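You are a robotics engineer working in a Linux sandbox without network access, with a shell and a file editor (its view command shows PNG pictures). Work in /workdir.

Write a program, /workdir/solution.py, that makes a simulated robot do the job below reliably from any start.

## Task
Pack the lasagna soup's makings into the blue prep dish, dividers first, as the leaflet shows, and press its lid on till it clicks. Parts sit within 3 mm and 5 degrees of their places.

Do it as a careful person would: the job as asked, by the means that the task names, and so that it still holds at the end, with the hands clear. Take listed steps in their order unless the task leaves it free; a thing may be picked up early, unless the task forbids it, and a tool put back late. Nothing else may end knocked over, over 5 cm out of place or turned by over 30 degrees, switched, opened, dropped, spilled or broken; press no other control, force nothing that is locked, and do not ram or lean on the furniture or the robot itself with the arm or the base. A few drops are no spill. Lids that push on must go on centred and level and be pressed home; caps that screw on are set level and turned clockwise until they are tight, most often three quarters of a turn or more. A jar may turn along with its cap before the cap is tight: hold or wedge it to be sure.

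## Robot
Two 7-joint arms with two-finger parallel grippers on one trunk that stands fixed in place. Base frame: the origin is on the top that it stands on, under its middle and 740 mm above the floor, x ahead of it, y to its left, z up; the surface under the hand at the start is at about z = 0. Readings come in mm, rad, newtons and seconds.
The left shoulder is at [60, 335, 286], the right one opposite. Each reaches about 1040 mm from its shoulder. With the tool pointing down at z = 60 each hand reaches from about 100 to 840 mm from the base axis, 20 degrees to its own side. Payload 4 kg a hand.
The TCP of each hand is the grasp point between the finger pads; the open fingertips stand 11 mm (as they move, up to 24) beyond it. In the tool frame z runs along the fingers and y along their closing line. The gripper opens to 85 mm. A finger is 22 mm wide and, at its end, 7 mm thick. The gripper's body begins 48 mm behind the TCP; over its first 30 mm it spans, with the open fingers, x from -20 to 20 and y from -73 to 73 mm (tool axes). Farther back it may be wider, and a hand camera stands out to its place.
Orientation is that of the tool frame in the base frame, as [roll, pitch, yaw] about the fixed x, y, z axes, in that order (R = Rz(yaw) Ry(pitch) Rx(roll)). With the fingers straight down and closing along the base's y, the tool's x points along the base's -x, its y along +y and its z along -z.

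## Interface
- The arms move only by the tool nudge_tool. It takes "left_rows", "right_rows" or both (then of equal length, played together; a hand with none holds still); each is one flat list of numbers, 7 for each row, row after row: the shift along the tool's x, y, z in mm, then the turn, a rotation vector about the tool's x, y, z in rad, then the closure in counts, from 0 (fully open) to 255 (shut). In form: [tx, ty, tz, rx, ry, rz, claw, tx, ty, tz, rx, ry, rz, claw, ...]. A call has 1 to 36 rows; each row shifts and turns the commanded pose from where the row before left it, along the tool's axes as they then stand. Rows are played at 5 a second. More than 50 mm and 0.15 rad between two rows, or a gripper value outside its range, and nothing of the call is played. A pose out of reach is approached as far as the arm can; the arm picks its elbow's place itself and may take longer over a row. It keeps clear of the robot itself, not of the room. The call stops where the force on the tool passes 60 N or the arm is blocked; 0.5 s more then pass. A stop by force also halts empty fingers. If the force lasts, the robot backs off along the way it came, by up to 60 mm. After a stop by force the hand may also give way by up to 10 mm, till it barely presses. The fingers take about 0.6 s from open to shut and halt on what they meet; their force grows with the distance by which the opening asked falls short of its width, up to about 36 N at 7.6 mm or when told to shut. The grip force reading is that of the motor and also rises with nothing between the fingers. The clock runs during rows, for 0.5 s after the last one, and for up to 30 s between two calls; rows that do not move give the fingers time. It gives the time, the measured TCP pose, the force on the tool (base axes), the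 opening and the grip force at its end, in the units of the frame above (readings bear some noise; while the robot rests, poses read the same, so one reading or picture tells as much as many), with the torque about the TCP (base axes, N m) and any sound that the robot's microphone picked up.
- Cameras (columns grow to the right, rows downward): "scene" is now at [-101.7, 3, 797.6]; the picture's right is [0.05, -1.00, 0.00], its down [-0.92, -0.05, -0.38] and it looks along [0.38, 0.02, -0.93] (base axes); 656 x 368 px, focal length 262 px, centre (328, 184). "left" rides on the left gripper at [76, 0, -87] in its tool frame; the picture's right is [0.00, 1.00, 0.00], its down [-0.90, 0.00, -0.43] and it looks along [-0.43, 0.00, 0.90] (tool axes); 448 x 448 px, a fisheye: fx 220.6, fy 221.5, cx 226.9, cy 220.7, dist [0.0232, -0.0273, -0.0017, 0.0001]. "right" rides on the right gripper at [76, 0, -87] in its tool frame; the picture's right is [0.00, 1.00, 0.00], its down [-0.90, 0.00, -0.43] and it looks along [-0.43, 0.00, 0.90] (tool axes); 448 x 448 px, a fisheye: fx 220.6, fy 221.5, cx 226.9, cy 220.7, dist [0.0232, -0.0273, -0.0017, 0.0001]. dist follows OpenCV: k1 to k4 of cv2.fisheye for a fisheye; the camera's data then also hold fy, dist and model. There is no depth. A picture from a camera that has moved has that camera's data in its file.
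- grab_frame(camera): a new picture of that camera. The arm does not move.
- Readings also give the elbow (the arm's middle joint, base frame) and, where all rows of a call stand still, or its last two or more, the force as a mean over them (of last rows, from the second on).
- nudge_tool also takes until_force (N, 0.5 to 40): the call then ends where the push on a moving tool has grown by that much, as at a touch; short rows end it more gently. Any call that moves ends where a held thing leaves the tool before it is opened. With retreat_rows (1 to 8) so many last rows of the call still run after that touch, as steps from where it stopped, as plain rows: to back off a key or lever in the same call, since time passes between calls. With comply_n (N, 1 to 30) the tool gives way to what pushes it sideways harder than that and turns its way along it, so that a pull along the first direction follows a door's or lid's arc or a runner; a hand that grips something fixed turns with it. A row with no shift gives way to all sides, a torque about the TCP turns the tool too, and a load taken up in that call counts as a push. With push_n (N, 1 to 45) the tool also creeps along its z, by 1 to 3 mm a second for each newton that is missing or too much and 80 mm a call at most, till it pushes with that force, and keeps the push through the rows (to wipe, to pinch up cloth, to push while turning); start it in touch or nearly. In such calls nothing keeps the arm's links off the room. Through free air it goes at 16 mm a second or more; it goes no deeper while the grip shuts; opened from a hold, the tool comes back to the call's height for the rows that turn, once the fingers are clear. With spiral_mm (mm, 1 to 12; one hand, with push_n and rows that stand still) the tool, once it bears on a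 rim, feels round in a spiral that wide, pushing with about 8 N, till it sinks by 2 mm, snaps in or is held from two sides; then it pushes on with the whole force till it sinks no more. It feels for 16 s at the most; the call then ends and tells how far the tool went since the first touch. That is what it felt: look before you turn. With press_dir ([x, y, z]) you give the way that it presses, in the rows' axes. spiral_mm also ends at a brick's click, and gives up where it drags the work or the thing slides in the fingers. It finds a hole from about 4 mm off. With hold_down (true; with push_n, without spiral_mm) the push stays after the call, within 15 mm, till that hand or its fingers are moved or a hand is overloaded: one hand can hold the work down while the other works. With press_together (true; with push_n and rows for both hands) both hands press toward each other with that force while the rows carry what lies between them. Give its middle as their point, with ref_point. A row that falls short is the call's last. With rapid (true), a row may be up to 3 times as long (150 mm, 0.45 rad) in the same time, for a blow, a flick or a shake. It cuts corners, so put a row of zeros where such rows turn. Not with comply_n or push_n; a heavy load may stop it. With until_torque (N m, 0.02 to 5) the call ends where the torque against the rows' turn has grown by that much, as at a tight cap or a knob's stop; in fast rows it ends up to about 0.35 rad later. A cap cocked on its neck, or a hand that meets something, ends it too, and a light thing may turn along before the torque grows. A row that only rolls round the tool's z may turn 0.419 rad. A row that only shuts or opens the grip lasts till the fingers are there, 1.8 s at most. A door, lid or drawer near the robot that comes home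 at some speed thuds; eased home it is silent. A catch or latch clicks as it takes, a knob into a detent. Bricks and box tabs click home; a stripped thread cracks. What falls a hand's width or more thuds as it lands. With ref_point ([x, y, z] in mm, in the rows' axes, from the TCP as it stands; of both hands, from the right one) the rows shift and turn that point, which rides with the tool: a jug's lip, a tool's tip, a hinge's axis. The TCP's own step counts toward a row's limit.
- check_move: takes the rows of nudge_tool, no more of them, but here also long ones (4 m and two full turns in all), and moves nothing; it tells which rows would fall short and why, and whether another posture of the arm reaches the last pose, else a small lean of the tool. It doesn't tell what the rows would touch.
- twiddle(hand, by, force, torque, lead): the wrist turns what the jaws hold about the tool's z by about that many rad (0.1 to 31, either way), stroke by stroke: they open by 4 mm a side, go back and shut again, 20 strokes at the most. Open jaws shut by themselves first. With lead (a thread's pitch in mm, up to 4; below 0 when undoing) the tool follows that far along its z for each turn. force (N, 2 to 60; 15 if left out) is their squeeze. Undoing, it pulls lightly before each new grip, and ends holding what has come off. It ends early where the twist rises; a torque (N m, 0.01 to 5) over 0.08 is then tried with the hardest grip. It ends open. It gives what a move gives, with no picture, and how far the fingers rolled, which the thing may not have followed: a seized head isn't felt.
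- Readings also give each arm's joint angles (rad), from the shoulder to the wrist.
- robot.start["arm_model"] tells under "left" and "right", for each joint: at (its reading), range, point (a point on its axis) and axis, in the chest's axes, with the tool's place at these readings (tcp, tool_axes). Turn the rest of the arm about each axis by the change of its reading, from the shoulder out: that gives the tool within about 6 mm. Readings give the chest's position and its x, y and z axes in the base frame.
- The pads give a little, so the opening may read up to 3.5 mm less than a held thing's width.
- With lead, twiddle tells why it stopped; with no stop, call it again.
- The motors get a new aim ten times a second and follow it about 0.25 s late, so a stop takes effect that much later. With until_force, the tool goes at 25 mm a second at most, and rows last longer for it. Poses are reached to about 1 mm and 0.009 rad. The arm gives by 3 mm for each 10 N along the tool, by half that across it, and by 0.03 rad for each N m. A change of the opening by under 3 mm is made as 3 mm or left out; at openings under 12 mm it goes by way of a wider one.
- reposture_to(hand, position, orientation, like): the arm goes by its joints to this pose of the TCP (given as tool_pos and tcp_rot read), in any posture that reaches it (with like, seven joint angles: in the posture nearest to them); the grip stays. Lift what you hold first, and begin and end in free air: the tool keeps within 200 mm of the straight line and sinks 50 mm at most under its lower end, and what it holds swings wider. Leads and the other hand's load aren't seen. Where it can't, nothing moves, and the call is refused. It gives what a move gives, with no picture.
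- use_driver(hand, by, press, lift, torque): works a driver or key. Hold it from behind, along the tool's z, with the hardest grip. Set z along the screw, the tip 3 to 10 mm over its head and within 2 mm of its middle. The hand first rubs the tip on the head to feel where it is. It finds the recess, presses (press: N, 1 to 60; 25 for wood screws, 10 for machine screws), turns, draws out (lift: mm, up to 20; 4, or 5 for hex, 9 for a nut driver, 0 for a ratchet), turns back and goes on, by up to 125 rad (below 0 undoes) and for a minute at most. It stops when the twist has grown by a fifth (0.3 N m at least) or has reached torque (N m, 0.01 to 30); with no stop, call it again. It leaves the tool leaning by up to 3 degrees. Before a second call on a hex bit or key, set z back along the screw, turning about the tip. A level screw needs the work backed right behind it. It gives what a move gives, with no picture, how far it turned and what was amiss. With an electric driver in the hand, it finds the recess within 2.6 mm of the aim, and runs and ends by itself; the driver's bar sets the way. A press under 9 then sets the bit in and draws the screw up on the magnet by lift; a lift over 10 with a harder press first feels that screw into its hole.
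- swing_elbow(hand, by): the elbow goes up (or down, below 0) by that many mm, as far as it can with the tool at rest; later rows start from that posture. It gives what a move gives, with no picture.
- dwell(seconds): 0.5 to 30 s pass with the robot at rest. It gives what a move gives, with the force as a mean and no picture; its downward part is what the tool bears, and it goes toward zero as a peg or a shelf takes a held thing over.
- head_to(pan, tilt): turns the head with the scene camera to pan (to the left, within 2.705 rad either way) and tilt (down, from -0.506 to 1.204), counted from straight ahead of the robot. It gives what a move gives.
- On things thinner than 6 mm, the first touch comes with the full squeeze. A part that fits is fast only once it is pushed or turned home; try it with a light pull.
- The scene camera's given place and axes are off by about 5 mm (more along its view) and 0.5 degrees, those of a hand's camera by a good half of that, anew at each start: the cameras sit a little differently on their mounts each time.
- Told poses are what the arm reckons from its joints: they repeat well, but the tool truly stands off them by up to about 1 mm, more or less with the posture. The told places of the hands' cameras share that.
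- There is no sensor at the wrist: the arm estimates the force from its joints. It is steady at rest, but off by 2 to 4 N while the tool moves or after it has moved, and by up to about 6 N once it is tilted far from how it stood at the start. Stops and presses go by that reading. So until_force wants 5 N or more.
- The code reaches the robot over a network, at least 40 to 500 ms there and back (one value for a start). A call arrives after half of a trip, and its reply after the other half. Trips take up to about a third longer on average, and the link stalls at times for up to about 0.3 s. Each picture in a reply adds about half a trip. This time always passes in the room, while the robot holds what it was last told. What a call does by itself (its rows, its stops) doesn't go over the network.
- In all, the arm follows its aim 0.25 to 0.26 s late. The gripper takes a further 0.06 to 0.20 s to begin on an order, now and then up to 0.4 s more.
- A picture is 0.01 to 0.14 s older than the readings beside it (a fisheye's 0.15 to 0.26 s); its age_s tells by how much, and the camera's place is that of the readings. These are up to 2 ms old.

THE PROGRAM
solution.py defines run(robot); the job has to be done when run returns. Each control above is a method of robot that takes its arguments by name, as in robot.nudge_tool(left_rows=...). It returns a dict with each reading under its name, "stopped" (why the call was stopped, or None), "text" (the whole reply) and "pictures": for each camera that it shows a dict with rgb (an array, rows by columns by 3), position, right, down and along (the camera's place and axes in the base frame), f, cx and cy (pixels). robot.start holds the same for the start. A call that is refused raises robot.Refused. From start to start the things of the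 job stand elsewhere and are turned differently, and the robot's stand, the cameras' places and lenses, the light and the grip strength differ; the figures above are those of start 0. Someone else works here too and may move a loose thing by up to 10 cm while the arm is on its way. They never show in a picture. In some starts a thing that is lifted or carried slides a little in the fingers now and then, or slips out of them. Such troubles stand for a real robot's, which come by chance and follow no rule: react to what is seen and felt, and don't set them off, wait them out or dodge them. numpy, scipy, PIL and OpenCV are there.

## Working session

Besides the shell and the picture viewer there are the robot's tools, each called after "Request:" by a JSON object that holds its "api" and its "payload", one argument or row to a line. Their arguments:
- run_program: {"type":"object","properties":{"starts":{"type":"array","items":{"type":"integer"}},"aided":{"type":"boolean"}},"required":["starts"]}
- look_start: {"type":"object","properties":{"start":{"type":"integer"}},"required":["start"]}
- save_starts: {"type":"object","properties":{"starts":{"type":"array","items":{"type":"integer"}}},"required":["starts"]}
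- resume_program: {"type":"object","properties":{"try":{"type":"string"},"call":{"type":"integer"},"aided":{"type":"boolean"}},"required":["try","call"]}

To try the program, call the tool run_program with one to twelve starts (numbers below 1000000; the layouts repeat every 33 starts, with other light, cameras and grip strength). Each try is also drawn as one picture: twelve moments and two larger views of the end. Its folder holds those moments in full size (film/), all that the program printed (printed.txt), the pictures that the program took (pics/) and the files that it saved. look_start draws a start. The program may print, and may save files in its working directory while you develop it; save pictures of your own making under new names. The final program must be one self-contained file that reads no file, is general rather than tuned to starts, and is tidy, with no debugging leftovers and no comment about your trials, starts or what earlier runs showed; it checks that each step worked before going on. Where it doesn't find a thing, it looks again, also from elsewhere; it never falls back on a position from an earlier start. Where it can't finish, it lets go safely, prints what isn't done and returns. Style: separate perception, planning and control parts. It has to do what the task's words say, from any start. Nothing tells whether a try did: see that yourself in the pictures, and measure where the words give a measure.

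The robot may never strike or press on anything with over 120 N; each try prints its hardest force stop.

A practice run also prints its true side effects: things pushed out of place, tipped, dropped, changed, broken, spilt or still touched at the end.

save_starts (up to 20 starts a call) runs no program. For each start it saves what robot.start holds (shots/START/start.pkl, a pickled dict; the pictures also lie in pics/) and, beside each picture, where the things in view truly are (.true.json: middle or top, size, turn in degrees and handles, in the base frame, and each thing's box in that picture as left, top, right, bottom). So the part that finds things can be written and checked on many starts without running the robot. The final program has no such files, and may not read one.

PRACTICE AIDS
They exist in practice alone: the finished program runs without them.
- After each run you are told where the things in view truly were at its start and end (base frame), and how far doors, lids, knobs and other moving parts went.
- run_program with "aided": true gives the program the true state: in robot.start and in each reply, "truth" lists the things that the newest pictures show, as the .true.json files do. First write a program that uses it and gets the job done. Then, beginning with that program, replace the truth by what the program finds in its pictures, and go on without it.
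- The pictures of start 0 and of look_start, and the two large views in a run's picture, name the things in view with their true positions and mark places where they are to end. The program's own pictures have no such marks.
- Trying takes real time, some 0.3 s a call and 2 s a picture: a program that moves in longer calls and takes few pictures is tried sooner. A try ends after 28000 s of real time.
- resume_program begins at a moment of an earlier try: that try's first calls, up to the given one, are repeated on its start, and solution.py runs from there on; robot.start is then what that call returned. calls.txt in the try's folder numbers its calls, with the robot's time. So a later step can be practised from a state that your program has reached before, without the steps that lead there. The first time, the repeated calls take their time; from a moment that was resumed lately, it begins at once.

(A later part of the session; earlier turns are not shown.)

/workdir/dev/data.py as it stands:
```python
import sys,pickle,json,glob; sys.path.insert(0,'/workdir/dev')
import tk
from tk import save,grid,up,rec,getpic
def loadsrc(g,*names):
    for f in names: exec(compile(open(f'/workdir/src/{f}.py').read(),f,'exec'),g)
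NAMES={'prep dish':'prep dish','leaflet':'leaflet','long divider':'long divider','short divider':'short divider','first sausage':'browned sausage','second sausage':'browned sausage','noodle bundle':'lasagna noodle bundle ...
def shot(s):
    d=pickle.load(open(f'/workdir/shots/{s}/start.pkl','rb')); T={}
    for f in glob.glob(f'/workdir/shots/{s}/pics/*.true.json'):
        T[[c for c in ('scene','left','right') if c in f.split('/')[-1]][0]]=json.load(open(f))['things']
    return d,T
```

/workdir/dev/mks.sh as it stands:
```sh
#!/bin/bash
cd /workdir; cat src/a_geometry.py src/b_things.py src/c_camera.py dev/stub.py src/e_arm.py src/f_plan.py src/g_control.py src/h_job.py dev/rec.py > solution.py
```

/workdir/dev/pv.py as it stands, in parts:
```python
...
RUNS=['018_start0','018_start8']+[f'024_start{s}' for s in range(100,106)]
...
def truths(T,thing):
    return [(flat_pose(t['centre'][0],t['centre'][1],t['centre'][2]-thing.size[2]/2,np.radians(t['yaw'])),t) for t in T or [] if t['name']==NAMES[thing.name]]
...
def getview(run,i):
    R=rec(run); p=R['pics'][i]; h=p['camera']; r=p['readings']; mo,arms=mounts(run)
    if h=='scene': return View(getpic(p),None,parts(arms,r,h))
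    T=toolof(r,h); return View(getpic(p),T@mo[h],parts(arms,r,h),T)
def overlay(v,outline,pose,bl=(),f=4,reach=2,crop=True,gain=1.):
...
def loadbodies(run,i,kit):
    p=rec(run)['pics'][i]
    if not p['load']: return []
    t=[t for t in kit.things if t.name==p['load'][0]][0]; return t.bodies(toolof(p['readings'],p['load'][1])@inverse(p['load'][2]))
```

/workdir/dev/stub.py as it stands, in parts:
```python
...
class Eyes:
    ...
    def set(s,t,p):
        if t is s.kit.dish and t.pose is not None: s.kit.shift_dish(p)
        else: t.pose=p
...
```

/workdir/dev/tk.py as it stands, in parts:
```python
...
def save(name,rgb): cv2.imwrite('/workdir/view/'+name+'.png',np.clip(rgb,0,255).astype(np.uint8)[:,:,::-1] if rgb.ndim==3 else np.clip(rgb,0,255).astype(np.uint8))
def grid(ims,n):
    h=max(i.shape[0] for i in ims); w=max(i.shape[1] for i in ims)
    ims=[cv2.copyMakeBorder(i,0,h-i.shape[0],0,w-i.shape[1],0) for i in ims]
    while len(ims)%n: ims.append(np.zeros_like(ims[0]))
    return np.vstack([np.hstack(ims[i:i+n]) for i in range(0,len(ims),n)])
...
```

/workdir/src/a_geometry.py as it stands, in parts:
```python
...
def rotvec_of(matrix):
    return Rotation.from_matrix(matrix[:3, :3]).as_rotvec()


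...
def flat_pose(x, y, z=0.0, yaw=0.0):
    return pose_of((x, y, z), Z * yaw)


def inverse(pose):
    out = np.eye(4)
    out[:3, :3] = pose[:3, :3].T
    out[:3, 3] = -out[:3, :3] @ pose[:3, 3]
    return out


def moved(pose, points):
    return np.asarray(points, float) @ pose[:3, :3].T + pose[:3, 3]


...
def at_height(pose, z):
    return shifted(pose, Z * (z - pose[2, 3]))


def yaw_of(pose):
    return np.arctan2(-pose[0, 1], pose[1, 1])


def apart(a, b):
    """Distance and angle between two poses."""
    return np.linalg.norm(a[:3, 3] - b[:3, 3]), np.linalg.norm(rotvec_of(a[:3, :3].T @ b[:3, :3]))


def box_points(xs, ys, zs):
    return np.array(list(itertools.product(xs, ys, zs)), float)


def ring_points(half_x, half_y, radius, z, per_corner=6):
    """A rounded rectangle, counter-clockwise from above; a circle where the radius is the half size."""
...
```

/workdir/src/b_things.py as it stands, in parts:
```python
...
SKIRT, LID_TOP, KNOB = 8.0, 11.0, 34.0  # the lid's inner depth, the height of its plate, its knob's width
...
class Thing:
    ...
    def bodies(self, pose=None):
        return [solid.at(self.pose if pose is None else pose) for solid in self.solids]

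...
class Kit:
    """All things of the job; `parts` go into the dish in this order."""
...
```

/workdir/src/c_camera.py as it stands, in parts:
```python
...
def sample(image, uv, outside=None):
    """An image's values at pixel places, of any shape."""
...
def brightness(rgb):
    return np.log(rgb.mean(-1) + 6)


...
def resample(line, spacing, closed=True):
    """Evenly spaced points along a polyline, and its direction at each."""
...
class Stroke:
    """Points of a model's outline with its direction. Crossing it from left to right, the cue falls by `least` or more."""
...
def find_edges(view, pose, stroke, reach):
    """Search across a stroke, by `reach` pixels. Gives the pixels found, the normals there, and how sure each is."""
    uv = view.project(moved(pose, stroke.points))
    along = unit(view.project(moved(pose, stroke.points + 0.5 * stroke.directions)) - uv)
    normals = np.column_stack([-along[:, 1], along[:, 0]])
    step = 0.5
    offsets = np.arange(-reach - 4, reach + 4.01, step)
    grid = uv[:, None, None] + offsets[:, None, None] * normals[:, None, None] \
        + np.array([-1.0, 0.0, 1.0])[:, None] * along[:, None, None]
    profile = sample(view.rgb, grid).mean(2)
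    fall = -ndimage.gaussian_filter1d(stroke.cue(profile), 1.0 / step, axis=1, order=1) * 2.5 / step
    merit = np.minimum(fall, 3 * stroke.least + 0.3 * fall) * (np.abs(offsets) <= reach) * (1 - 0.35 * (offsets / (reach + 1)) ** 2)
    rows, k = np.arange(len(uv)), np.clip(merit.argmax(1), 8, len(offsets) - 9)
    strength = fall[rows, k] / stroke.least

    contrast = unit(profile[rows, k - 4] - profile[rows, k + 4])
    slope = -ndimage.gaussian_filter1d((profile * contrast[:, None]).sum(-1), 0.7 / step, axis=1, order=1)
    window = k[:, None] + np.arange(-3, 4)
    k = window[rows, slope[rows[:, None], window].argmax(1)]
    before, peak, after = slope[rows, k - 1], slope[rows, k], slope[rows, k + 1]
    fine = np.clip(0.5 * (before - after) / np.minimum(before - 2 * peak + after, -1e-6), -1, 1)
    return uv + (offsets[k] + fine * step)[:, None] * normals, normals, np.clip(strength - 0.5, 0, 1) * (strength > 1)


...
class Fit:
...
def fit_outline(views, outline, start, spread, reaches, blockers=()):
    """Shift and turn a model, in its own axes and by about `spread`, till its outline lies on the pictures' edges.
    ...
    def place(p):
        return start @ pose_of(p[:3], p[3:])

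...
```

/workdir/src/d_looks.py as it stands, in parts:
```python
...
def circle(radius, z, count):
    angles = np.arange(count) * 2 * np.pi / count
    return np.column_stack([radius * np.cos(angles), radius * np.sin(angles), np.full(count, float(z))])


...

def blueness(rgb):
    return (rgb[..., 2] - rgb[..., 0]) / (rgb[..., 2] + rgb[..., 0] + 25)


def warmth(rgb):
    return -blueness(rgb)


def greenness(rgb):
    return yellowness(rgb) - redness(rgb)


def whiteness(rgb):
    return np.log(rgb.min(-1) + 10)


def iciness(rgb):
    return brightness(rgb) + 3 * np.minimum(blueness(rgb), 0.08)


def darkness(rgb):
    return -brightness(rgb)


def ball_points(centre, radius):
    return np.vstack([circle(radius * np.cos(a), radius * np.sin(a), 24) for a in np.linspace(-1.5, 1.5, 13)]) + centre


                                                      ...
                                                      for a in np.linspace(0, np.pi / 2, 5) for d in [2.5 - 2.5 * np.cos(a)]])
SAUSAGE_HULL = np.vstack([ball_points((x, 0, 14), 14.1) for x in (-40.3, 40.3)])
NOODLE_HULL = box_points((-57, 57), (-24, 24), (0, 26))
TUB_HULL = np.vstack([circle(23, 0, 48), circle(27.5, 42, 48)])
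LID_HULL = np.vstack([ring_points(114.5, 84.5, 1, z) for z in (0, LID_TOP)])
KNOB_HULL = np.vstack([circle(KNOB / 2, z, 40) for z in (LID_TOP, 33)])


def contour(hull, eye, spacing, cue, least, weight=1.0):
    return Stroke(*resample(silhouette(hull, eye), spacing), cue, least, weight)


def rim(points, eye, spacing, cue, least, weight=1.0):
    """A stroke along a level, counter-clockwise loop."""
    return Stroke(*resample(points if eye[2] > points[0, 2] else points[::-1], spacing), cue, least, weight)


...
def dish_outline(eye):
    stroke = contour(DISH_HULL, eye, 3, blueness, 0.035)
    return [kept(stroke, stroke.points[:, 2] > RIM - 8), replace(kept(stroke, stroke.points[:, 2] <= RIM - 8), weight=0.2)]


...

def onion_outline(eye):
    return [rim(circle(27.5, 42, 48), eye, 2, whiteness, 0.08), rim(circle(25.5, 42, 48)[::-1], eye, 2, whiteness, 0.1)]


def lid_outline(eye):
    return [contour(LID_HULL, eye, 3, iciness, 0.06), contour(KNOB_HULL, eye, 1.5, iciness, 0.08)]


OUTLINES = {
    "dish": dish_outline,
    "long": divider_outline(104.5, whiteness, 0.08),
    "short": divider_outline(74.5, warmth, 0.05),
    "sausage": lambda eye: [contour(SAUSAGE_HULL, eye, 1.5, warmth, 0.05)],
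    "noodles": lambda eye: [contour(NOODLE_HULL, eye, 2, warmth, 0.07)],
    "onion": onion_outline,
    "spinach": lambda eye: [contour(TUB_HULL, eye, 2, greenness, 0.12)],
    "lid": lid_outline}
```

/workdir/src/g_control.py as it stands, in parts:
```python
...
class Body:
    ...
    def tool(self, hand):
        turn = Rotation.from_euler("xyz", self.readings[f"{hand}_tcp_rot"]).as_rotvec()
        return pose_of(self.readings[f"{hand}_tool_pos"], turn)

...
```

View /workdir/view/a.png

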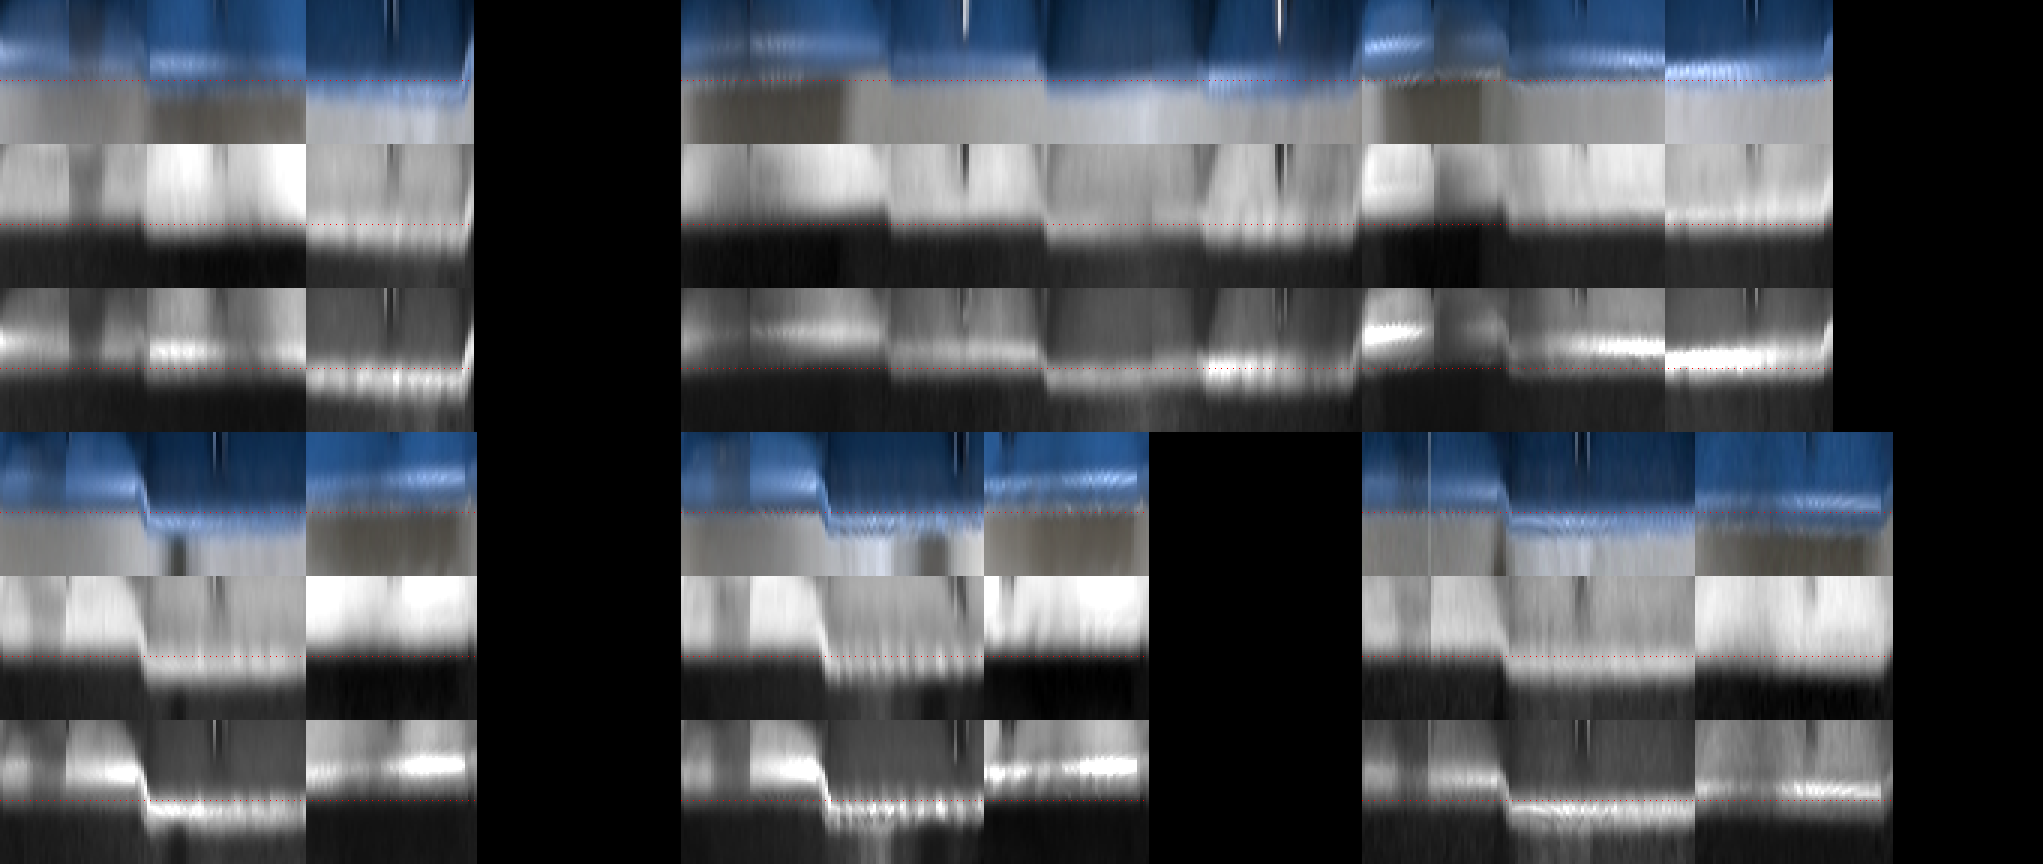

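```bash
cd /workdir; python - <<'E'
s=open('src/c_camera.py').read()
a=s.index("    profile = sample(view.rgb, grid).mean(2)"); b=s.index("    before, peak, after")
s=s[:a]+'''    profile = stroke.cue(sample(view.rgb, grid).mean(2))
    fall, slope = (-ndimage.gaussian_filter1d(profile, blur / step, axis=1, order=1) * 2.5 / step for blur in (1.0, 0.7))
    merit = np.minimum(fall, 3 * stroke.least + 0.3 * fall) * (np.abs(offsets) <= reach) * (1 - 0.35 * (offsets / (reach + 1)) ** 2)
    rows, k = np.arange(len(uv)), np.clip(merit.argmax(1), 8, len(offsets) - 9)
    strength = fall[rows, k] / stroke.least
    window = k[:, None] + np.arange(-3, 4)
    k = window[rows, slope[rows[:, None], window].argmax(1)]
'''+s[b:]
open('src/c_camera.py','w').write(s)
s=open('src/d_looks.py').read()
a=s.index("def blueness"); b=s.index("def ball_points")
s=s[:a]+'''def blueness(rgb):
    return rgb @ np.float32([-1, 0, 1])


def warmth(rgb):
    return rgb @ np.float32([1, 0, -1])


def greenness(rgb):
    return rgb @ np.float32([-0.5, 1, -0.5])


def whiteness(rgb):
    return rgb.min(-1)


def iciness(rgb):
    return rgb.mean(-1) + 2 * np.minimum(blueness(rgb), 20)


def darkness(rgb):
    return -brightness(rgb)


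'''+s[b:]
for x,y in (("blueness, 0.035","blueness, 6"),("whiteness, 0.08","whiteness, 8"),("whiteness, 0.1","whiteness, 8"),("iciness, 0.06","iciness, 8"),("iciness, 0.08","iciness, 8"),("warmth, 0.05","warmth, 7"),("warmth, 0.07","warmth, 10"),("greenness, 0.12","greenness, 5")): s=s.replace(x,y)
open('src/d_looks.py','w').write(s)
E
cd dev; cat > s3.py <<'E'
from pv import *
kit=Kit()
for run in RUNS:
    R=rec(run); E={}; done=set()
    for e in R['events']:
        if e['kind']=='follow' and e['name']=='prep dish' and e['pic'] not in done:
            i=e['pic']; done.add(i); p=R['pics'][i]; h=p['camera']; tr=truths(p['truth'],kit.dish)
            if not tr or (p['load'] and p['load'][0]=='lid'): continue
            bl=loadbodies(run,i,kit); v=getview(run,i)
            for k,sp in enumerate(((5,5,0,0,0,.05),(5,5,3,0,0,.05),(5,5,3,.02,.02,.05))):
                f=fit_outline([v],OUTLINES['dish'],tr[0][0],sp,(8,5,3,2),bl); d=inverse(tr[0][0])@f.pose
                E.setdefault((h,k),[]).append([*moved(d,(0,0,58))-(0,0,58),*np.degrees(rotvec_of(d)),f.support])
    print(run)
    for k,a in sorted(E.items()):
        a=np.array(a)
        if len(a)>3: print('  ',k,len(a),a.mean(0),a.std(0))
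E
python s3.py
```

```text
018_start0
   ('left', 0) 12 [ 0.38  0.36  0.    0.    0.   -0.27  0.95] [1.06 0.4  0.   0.   0.   0.22 0.04]
   ('left', 1) 12 [ 0.55  0.3  -0.71  0.    0.   -0.26  0.98] [0.92 0.42 0.23 0.   0.   0.18 0.03]
   ('left', 2) 12 [ 0.59  0.38 -0.67 -0.03 -0.07 -0.21  0.99] [1.02 0.35 0.36 0.23 0.26 0.21 0.02]
   ('right', 0) 12 [ 0.47 -0.03  0.    0.    0.   -0.1   0.86] [1.09 0.43 0.   0.   0.   0.14 0.13]
   ('right', 1) 12 [ 0.21 -0.43 -0.59  0.    0.   -0.07  0.95] [0.89 1.02 1.25 0.   0.   0.12 0.03]
   ('right', 2) 12 [ 0.2  -0.45 -0.57 -0.    0.01 -0.08  0.95] [1.   1.09 1.25 0.18 0.16 0.13 0.03]
018_start8
   ('left', 0) 13 [-0.71  0.94 -0.    0.    0.   -0.17  0.9 ] [0.59 0.45 0.   0.   0.   0.15 0.09]
   ('left', 1) 13 [-0.56  0.92 -1.19  0.    0.   -0.18  1.  ] [0.54 0.25 0.25 0.   0.   0.07 0.  ]
   ('left', 2) 13 [-0.56  0.92 -1.18  0.03 -0.01 -0.2   1.  ] [0.58 0.23 0.24 0.28 0.14 0.09 0.  ]
   ('right', 0) 11 [-0.22 -0.01 -0.    0.    0.   -0.05  0.89] [0.6  0.14 0.   0.   0.   0.19 0.08]
   ('right', 1) 11 [-0.34 -0.09  0.13  0.    0.   -0.1   0.91] [0.73 0.87 1.52 0.   0.   0.17 0.05]
   ('right', 2) 11 [-0.45 -0.12  0.03  0.08 -0.08 -0.09  0.93] [0.91 0.96 1.31 0.28 0.24 0.18 0.03]
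024_start100
   ('left', 0) 10 [ 1.95 -1.87  0.    0.    0.    1.    0.72] [0.52 1.87 0.   0.   0.   0.52 0.04]
   ('left', 1) 10 [ 1.66 -2.36 -1.6   0.    0.    0.46  0.93] [0.32 2.45 0.27 0.   0.   0.16 0.05]
   ('left', 2) 10 [ 1.57 -2.32 -1.56 -0.03 -0.12  0.47  0.93] [0.35 2.49 0.27 0.18 0.14 0.16 0.06]
024_start101
   ('left', 0) 41 [-0.11  0.47  0.    0.    0.   -0.56  0.98] [0.55 1.   0.   0.   0.   0.09 0.04]
   ('left', 1) 41 [-0.05  0.46 -0.1   0.    0.   -0.56  0.98] [0.49 0.99 0.24 0.   0.   0.09 0.04]
   ('left', 2) 41 [-0.62  0.33 -0.04  0.11 -0.21 -0.48  0.98] [0.75 1.05 0.32 0.22 0.13 0.1  0.03]
024_start102
   ('left', 0) 48 [ 1.94 -0.58  0.    0.    0.   -0.16  0.91] [0.73 0.33 0.   0.   0.   0.27 0.04]
   ('left', 1) 48 [ 1.87 -0.44  0.02  0.    0.   -0.09  0.91] [0.74 0.28 0.38 0.   0.   0.13 0.04]
   ('left', 2) 48 [ 1.79 -0.07  0.23 -0.11 -0.23  0.12  0.91] [0.69 0.53 0.57 0.31 0.32 0.27 0.05]
024_start103
   ('left', 0) 26 [ 1.06 -0.59 -0.    0.    0.   -0.47  0.94] [1.18 1.47 0.   0.   0.   0.21 0.05]
   ('left', 1) 26 [ 0.99 -0.56 -0.66  0.    0.   -0.54  0.96] [1.28 1.08 0.35 0.   0.   0.17 0.04]
   ('left', 2) 26 [ 0.79 -0.43 -0.49 -0.04 -0.27 -0.47  0.96] [1.14 1.08 0.42 0.24 0.19 0.09 0.05]
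024_start104
024_start105
   ('left', 0) 34 [-0.26  1.28 -0.    0.    0.   -0.23  0.88] [2.32 0.57 0.   0.   0.   0.43 0.1 ]
   ('left', 1) 34 [-0.47  0.9  -0.87  0.    0.   -0.54  0.95] [1.96 0.56 0.39 0.   0.   0.33 0.05]
   ('left', 2) 34 [-0.35  1.05 -0.58 -0.05 -0.01 -0.48  0.96] [1.82 0.78 0.4  0.55 0.37 0.38 0.05]
```

```bash
cd /workdir/dev; cat > s6.py <<'E'
from pv import *
kit=Kit(); by={t.name:t for t in kit.things}; E={}; bad=[]
only=sys.argv[1:] 
for run in RUNS:
    R=rec(run)
    for e in R['events']:
        t=by[e['name']]
        if t is kit.dish or e['kind'] not in('follow','measure','in_dish') or (only and t.shape not in only): continue
        i=e['pic']; p=R['pics'][i]; tr=truths(p['truth'],t)
        if not tr: continue
        tr,tt=min(tr,key=lambda q:apart(q[0],e['guess'])[0]); v=getview(run,i)
        if tt['tilt']>2: continue
        tr=at_height(tr,t.place[2,3] if e['kind']=='in_dish' else t.rest)
        bl=[]
        if e['kind']=='in_dish' and t.shape!='lid':
            D=truths(p['truth'],kit.dish)[0][0]; bl=kit.dish.bodies(D)+[b for u in kit.parts if u is not t and p['kit'][u.name][1] for b in u.bodies(D@u.place)]
        f=fit_outline([v],OUTLINES[t.shape],tr@flat_pose(2,-1.5,0,.02*bool(t.period)),(5,5,0,0,0,.06*bool(t.period)),(9,6,4,3,2),bl); d=inverse(tr)@f.pose
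        dd=v.tool[:3,:3].T@(f.pose-tr)[:3,3]
        E.setdefault((t.shape,e['kind']),[]).append([*dd[:2],np.degrees(yaw_of(d)),f.support,f.seen])
        if np.linalg.norm(dd)>2.5 or f.support<.55: bad.append((run,i,t.shape,e['kind'],dd[:2],round(f.support,2),overlay(v,OUTLINES[t.shape],f.pose,bl,2)))
for k,a in sorted(E.items()):
    a=np.array(a); print(k,len(a),a.mean(0),a.std(0),'min',a[:,3:].min(0))
for b in bad: print(*b[:-1])
if bad: save('a',grid([b[-1] for b in bad[:18]],6))
E
python s6.py
```

```text
('lid', 'follow') 2 [0.12 1.29 0.09 0.51 0.85] [0.15 0.34 0.35 0.03 0.  ] min [0.48 0.85]
('lid', 'in_dish') 2 [-0.43 -0.68  0.1   0.36  0.86] [0.05 0.92 0.12 0.07 0.  ] min [0.3  0.85]
('lid', 'measure') 2 [-0.7   3.01  0.18  0.46  0.69] [0.14 0.14 0.42 0.01 0.  ] min [0.45 0.69]
('long', 'follow') 10 [-0.95 -0.2   0.11  0.98  0.99] [1.56 0.54 0.13 0.02 0.02] min [0.92 0.93]
('long', 'in_dish') 9 [ 0.14 -0.42 -0.11  0.99  0.92] [1.71 0.96 0.23 0.03 0.03] min [0.89 0.88]
('long', 'measure') 10 [-0.32 -0.02  0.12  0.94  0.78] [0.82 0.51 0.12 0.04 0.03] min [0.87 0.75]
('noodles', 'follow') 2 [ 0.3  -0.09  0.3   0.72  1.  ] [0.2  0.15 0.47 0.03 0.  ] min [0.7 1. ]
('noodles', 'in_dish') 4 [ 0.31  0.11 -0.03  0.74  0.86] [1.6  0.3  0.4  0.15 0.14] min [0.52 0.72]
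('noodles', 'measure') 2 [-0.55  0.29  0.12  0.65  0.94] [0.07 0.42 0.33 0.03 0.06] min [0.62 0.87]
('onion', 'follow') 2 [ 0.14 -0.04 -0.    0.94  1.  ] [0.08 0.24 0.   0.05 0.  ] min [0.89 1.  ]
('onion', 'in_dish') 4 [-0.2  -0.51  0.    0.99  1.  ] [0.27 0.32 0.   0.01 0.  ] min [0.98 1.  ]
('onion', 'measure') 2 [-0.06  0.01 -0.    0.89  1.  ] [0.19 0.28 0.   0.05 0.  ] min [0.84 1.  ]
('sausage', 'follow') 24 [-0.48 -0.34  0.03  0.85  0.95] [0.77 0.53 0.41 0.21 0.2 ] min [0. 0.]
('sausage', 'measure') 20 [-0.28  0.13 -0.2   0.63  1.  ] [0.42 0.29 0.52 0.07 0.  ] min [0.46 1.  ]
('short', 'follow') 8 [ 0.86 -0.32 -0.09  0.92  1.  ] [1.98 0.64 0.37 0.11 0.  ] min [0.7 1. ]
('short', 'in_dish') 8 [ 0.53 -0.24 -0.12  0.95  0.85] [1.28 0.4  0.17 0.06 0.02] min [0.81 0.83]
('short', 'measure') 8 [-0.1  -0.14 -0.09  0.93  0.78] [1.02 0.5  0.31 0.08 0.13] min [0.75 0.69]
('spinach', 'follow') 2 [-0.27  0.07 -0.    0.94  1.  ] [0.38 0.6  0.   0.02 0.  ] min [0.92 1.  ]
('spinach', 'in_dish') 4 [-0.53 -0.46  0.    0.71  1.  ] [0.23 0.51 0.   0.05 0.  ] min [0.63 1.  ]
('spinach', 'measure') 2 [-0.54  0.23 -0.    0.98  1.  ] [0.38 0.45 0.   0.01 0.  ] min [0.97 1.  ]
018_start0 14 sausage measure [0.46 0.36] 0.54
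018_start0 27 noodles in_dish [-1.14  0.05] 0.52
018_start0 39 lid follow [0.27 0.95] 0.54
018_start0 40 lid measure [-0.55  2.86] 0.45
018_start0 43 lid in_dish [-0.39  0.24] 0.3
018_start8 27 noodles in_dish [3.   0.12] 0.7
018_start8 39 lid follow [-0.02  1.63] 0.48
018_start8 40 lid measure [-0.84  3.15] 0.47
018_start8 43 lid in_dish [-0.48 -1.6 ] 0.43
024_start100 3 long follow [-5.58 -0.61] 0.92
024_start100 7 long in_dish [-2.84 -0.67] 1.0
024_start100 8 short follow [5.32 0.09] 0.7
024_start103 22 sausage measure [ 0.28 -0.08] 0.46
024_start103 40 sausage follow [ 0.63 -2.42] 0.0
```

```bash
cd /workdir/dev; cat > s7.py <<'E'
from pv import *
kit=Kit(); by={t.shape:t for t in kit.things}; ims=[]
for run,i,sh,f_ in (('018_start0',39,'lid',4),('018_start8',40,'lid',3),('018_start0',14,'sausage',5),('018_start0',24,'noodles',5),('024_start100',3,'long',4),('024_start100',8,'short',4)):
    t=by[sh]; v=getview(run,i); tr=min(truths(rec(run)['pics'][i]['truth'],t),key=lambda q:apart(q[0],v.tool)[0])[0]; tr=at_height(tr,t.rest)
    f=fit_outline([v],OUTLINES[sh],tr,(.5,.5,0,0,0,.005),(3,2)); ims.append(overlay(v,OUTLINES[sh],f.pose,(),f_,4))
save('a',grid(ims[:2],2)); h=max(i.shape[0] for i in ims[2:]); save('b',np.hstack([np.pad(i,((0,h-len(i)),(0,0),(0,0))) for i in ims[2:]]))
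E
python s7.py
```

```text
(no output)
```

View /workdir/view/a.png

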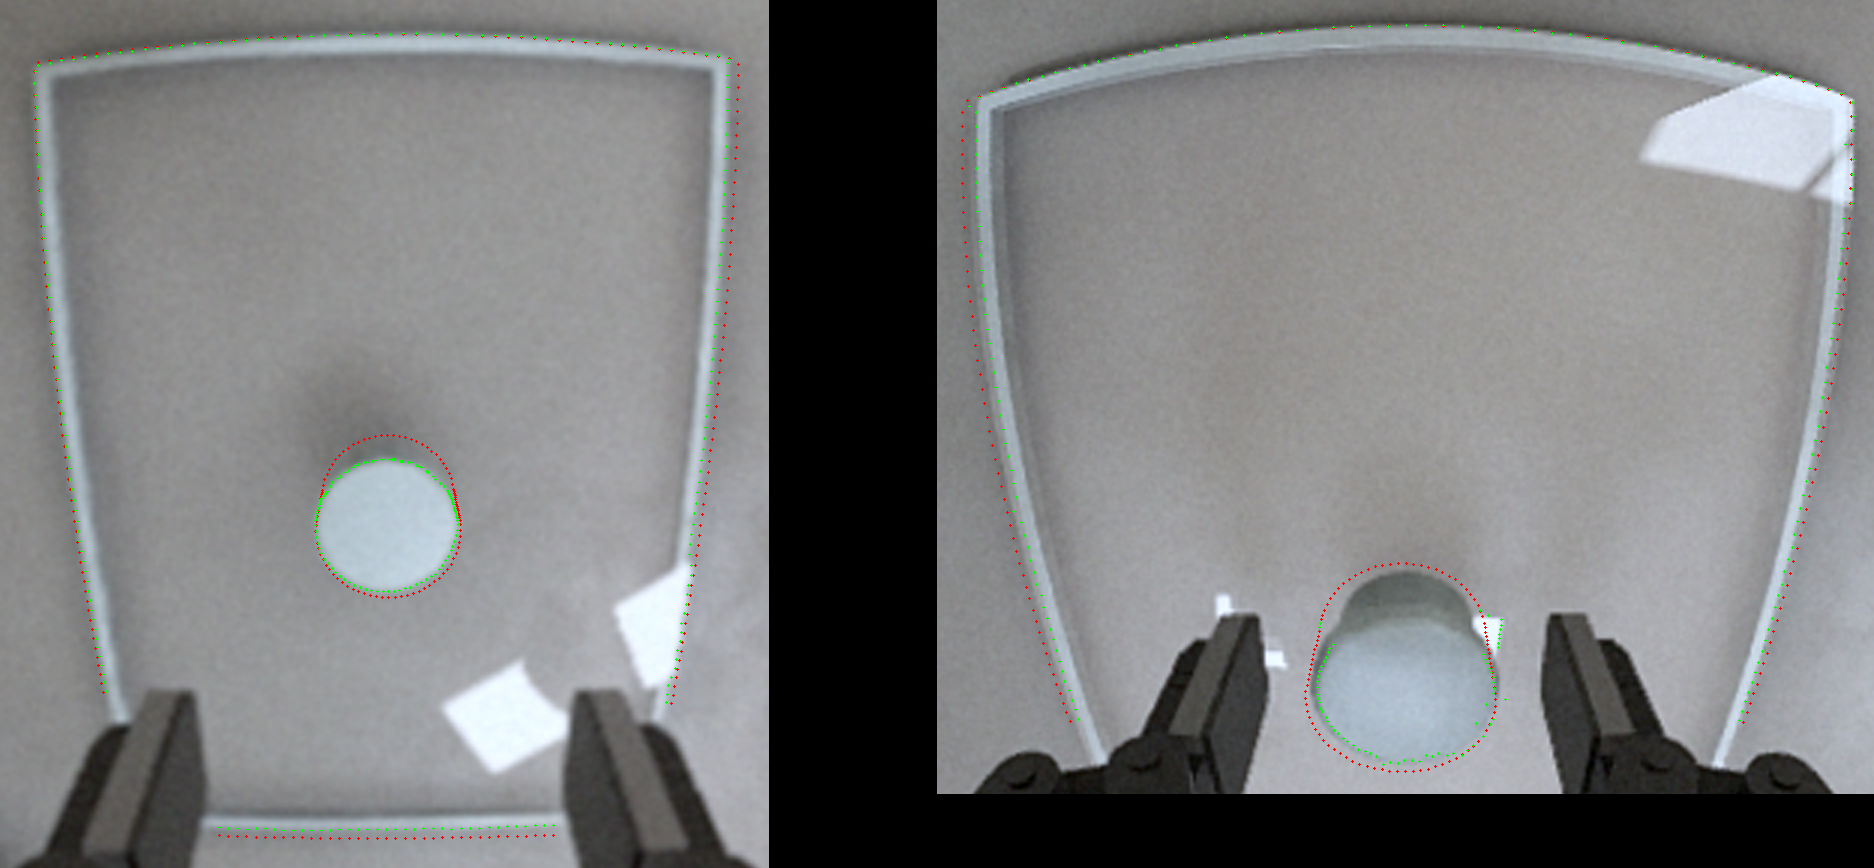

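View /workdir/view/b.png

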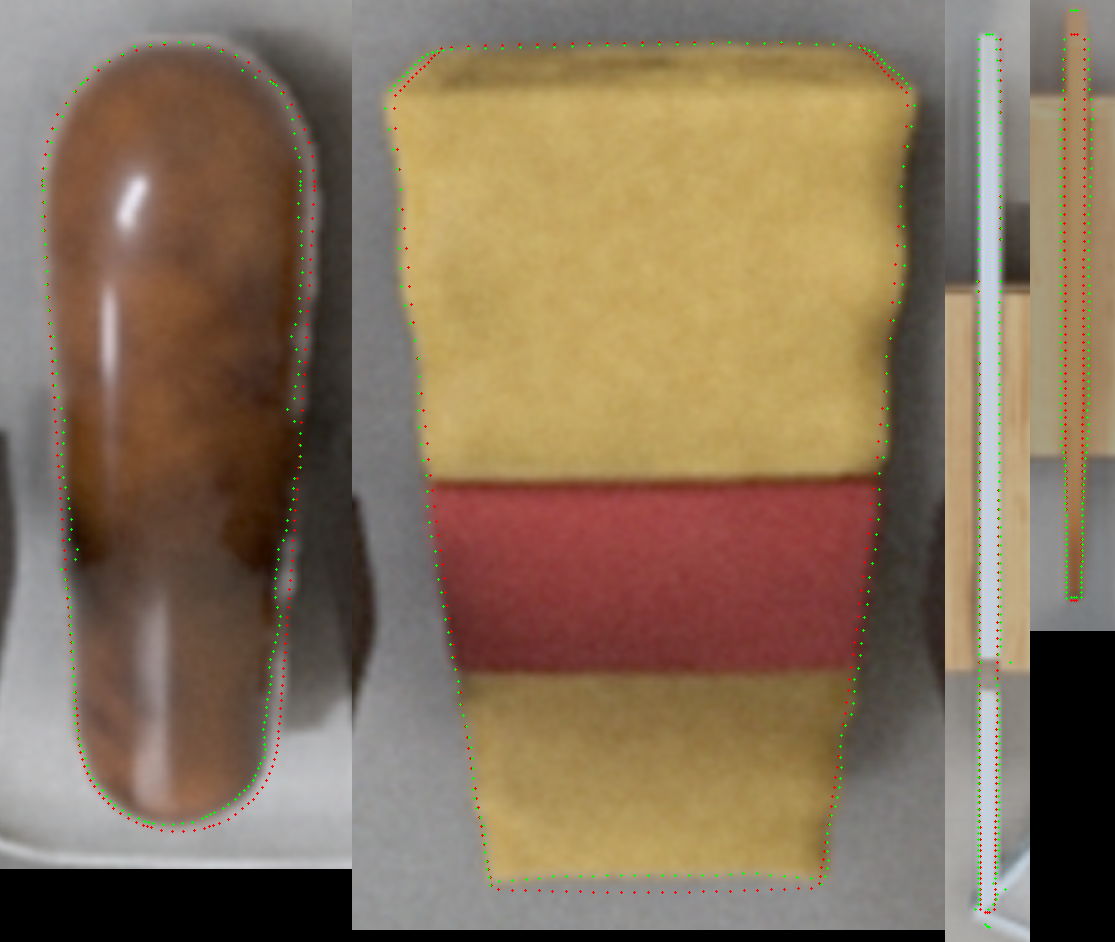

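```bash
cd /workdir/dev; cat > s8.py <<'E'
from pv import *
kit=Kit(); by={t.shape:t for t in kit.things}
print([t for t in rec('024_start100')['pics'][8]['truth'] if 'short' in t['name']],rec('024_start100')['pics'][8]['readings']['left_tool_pos'])
def cases(sh,kinds=('follow','measure')):
    out=[]
    for run in RUNS:
        for e in rec(run)['events']:
            if e['name']==by[sh].name and e['kind'] in kinds:
                tr=truths(rec(run)['pics'][e['pic']]['truth'],by[sh])
                if tr: out.append((getview(run,e['pic']),at_height(min(tr,key=lambda q:apart(q[0],e['guess'])[0])[0],by[sh].rest)))
    return out
def score(C,ol,zfree=1.0):
    r=[]
    for v,tr in C:
        f=fit_outline([v],ol,tr,(3,3,zfree,0,0,.03),(5,3,2)); r.append([f.support,*(v.tool[:3,:3].T@(f.pose-tr)[:3,3])])
    return np.array(r).mean(0),np.array(r).std(0)
C=cases('lid')
for d in (0.5,1,1.5,2):
  for z in (8,11):
    H=np.vstack([ring_points(114.5-d,84.5-d,1,zz) for zz in (0,z)])
    print('lid',d,z,*score(C,lambda eye:[contour(H,eye,3,iciness,8)]))
for r in (15,15.5,16,16.5):
  for z in (32,33):
    print('knob',r,z,*score(C,lambda eye:[rim(circle(r,z,40),eye,1.5,iciness,8)],0))
C=cases('sausage')
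for r in (12.8,13.2,13.6):
  for e in (40.3,41):
    H=np.vstack([ball_points((x,0,14),r) for x in(-e,e)]); print('saus',r,e,*score(C,lambda eye:[contour(H,eye,1.5,warmth,7)],0))
C=cases('noodles')
for hx,hy,z in ((56,24,26),(56,24,25),(56.5,24.5,25),(56,24.5,24),(55.5,24,25),(56,25,25)):
    H=box_points((-hx,hx),(-hy,hy),(0,z)); print('nood',hx,hy,z,*score(C,lambda eye:[contour(H,eye,2,warmth,10)],0))
for w in (13,14,15):
    print('band',w,*score(C,lambda eye:[Stroke(*resample(np.array([(s*w,-s*20,26),(s*w,s*20,26)]),2,False),lambda c:-greenness(c),10) for s in(1,-1)],0))
E
python s8.py
```

```text
[{'name': 'short divider', 'centre': [180.0, -342.0, 30.0], 'size': [149.0, 4.0, 48.0], 'yaw': -56.0, 'tilt': 0, 'foot_top_z': [6.0, 54.0]}] [196.3, -367.2, 134.5]
lid 0.5 8 [ 0.99  0.84  0.31 -0.42] [0.02 0.19 0.26 0.32]
lid 0.5 11 [0.99 0.84 0.32 2.48] [0.02 0.2  0.26 0.36]
lid 1 8 [ 0.99  1.16  0.31 -1.29] [0.02 0.22 0.26 0.49]
lid 1 11 [0.99 1.15 0.32 1.6 ] [0.02 0.22 0.26 0.54]
lid 1.5 8 [ 0.98  1.46  0.32 -2.17] [0.02 0.24 0.28 0.66]
lid 1.5 11 [0.98 1.45 0.32 0.71] [0.03 0.25 0.28 0.72]
lid 2 8 [ 0.98  1.77  0.32 -3.02] [0.02 0.27 0.29 0.83]
lid 2 11 [ 0.98  1.76  0.33 -0.17] [0.02 0.27 0.29 0.92]
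knob 15 32 [ 0.44  0.58 -0.67  0.  ] [0.05 0.68 0.26 0.  ]
knob 15 33 [ 0.47  0.55 -0.46  0.  ] [0.04 0.69 0.27 0.  ]
knob 15.5 32 [ 0.54  1.27 -0.01 -0.  ] [0.07 0.68 0.25 0.  ]
knob 15.5 33 [ 0.62  1.65  0.11 -0.  ] [0.07 0.67 0.32 0.  ]
knob 16 32 [ 0.86  0.73  0.45 -0.  ] [0.09 0.59 0.29 0.  ]
knob 16 33 [ 0.9   1.3   0.57 -0.  ] [0.1  0.31 0.31 0.  ]
knob 16.5 32 [ 0.92  0.64  0.74 -0.  ] [0.11 0.3  0.4  0.  ]
knob 16.5 33 [ 0.91  1.32  0.85 -0.  ] [0.12 0.12 0.47 0.  ]
saus 12.8 40.3 [ 0.79  1.   -0.25  0.  ] [0.18 0.54 0.52 0.  ]
saus 12.8 41 [ 0.85  0.73 -0.27  0.  ] [0.15 0.09 0.44 0.  ]
saus 13.2 40.3 [ 0.93  0.88 -0.27  0.  ] [0.07 0.07 0.32 0.  ]
saus 13.2 41 [ 0.93  0.56 -0.28  0.  ] [0.07 0.15 0.31 0.  ]
saus 13.6 40.3 [ 0.93  0.74 -0.22  0.  ] [0.05 0.08 0.23 0.  ]
saus 13.6 41 [ 0.87  0.13 -0.21  0.  ] [0.07 0.2  0.23 0.  ]
nood 56 24 26 [0.73 0.84 0.1  0.  ] [0.07 0.26 0.37 0.  ]
nood 56 24 25 [ 0.69  0.66  0.1  -0.  ] [0.02 0.18 0.36 0.  ]
nood 56.5 24.5 25 [0.93 0.34 0.07 0.  ] [0.07 0.25 0.42 0.  ]
nood 56 24.5 24 [0.88 0.62 0.07 0.  ] [0.09 0.22 0.39 0.  ]
nood 55.5 24 25 [ 0.67  1.14  0.11 -0.  ] [0.02 0.21 0.34 0.  ]
nood 56 25 25 [0.96 0.63 0.04 0.  ] [0.04 0.11 0.5  0.  ]
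band 13 [ 0.75  1.74 -0.01 -0.  ] [0.25 0.56 0.   0.  ]
band 14 [ 1.    1.1  -0.01 -0.  ] [0.   0.3  0.02 0.  ]
band 15 [ 0.5  -0.03 -0.   -0.  ] [0.   0.44 0.   0.  ]
```

```bash
cd /workdir; python - <<'E'
s=open('src/d_looks.py').read()
s=s.replace("ball_points((x, 0, 14), 14.1) for x in (-40.3, 40.3)","ball_points((x, 0, 14), 13.5) for x in (-40.7, 40.7)")
s=s.replace("box_points((-57, 57), (-24, 24), (0, 26))","box_points((-56.8, 56.8), (-24.8, 24.8), (0, 25))")
s=s.replace("for z in (0, LID_TOP)])","for z in (0, SKIRT)])")
s=s.replace("KNOB_HULL = np.vstack([circle(KNOB / 2, z, 40) for z in (LID_TOP, 33)])\n","")
s=s.replace("contour(KNOB_HULL, eye, 1.5, iciness, 8)","rim(circle(16.5, 32, 40), eye, 2, iciness, 8, 0.6)")
s=s.replace('''def onion_outline''','''def noodle_outline(eye):
    band = [np.array([(way * 14.3, -way * 20, 26), (way * 14.3, way * 20, 26)]) for way in (-1, 1)]
    return [contour(NOODLE_HULL, eye, 2, warmth, 10)] + [Stroke(*resample(line, 2, False), ruddiness, 8) for line in band]


def onion_outline''')
s=s.replace('''lambda eye: [contour(NOODLE_HULL, eye, 2, warmth, 10)],''','noodle_outline,')
s=s.replace('''def whiteness''','''def ruddiness(rgb):
    return -greenness(rgb)


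def whiteness''')
open('src/d_looks.py','w').write(s)
E
cd dev; cat > s7.py <<'E'
from pv import *
ims=[]
for i in (3,4,8,9):
    v=getview('024_start100',i); ims.append(up(v.rgb[20:370,130:330],3)); print([ (t['centre'],t['yaw'],t['tilt']) for t in rec('024_start100')['pics'][i]['truth'] if 'divider' in t['name']])
save('a',grid(ims,4))
E
python s7.py
```

```text
[([220.0, -315.0, 30.0], -56.0, 0), ([180.0, -342.0, 30.0], -56.0, 0), ([200.0, -329.0, 10.0], -56.0, 0)]
[([220.0, -315.0, 30.0], -56.0, 0), ([180.0, -342.0, 30.0], -56.0, 0), ([200.0, -329.0, 10.0], -56.0, 0)]
[([302.0, -7.0, 30.0], 147.0, 0), ([180.0, -342.0, 30.0], -56.0, 0), ([200.0, -329.0, 10.0], -56.0, 0)]
[([302.0, -7.0, 30.0], 147.0, 0), ([180.0, -342.0, 30.0], -56.0, 0), ([200.0, -329.0, 10.0], -56.0, 0)]
```

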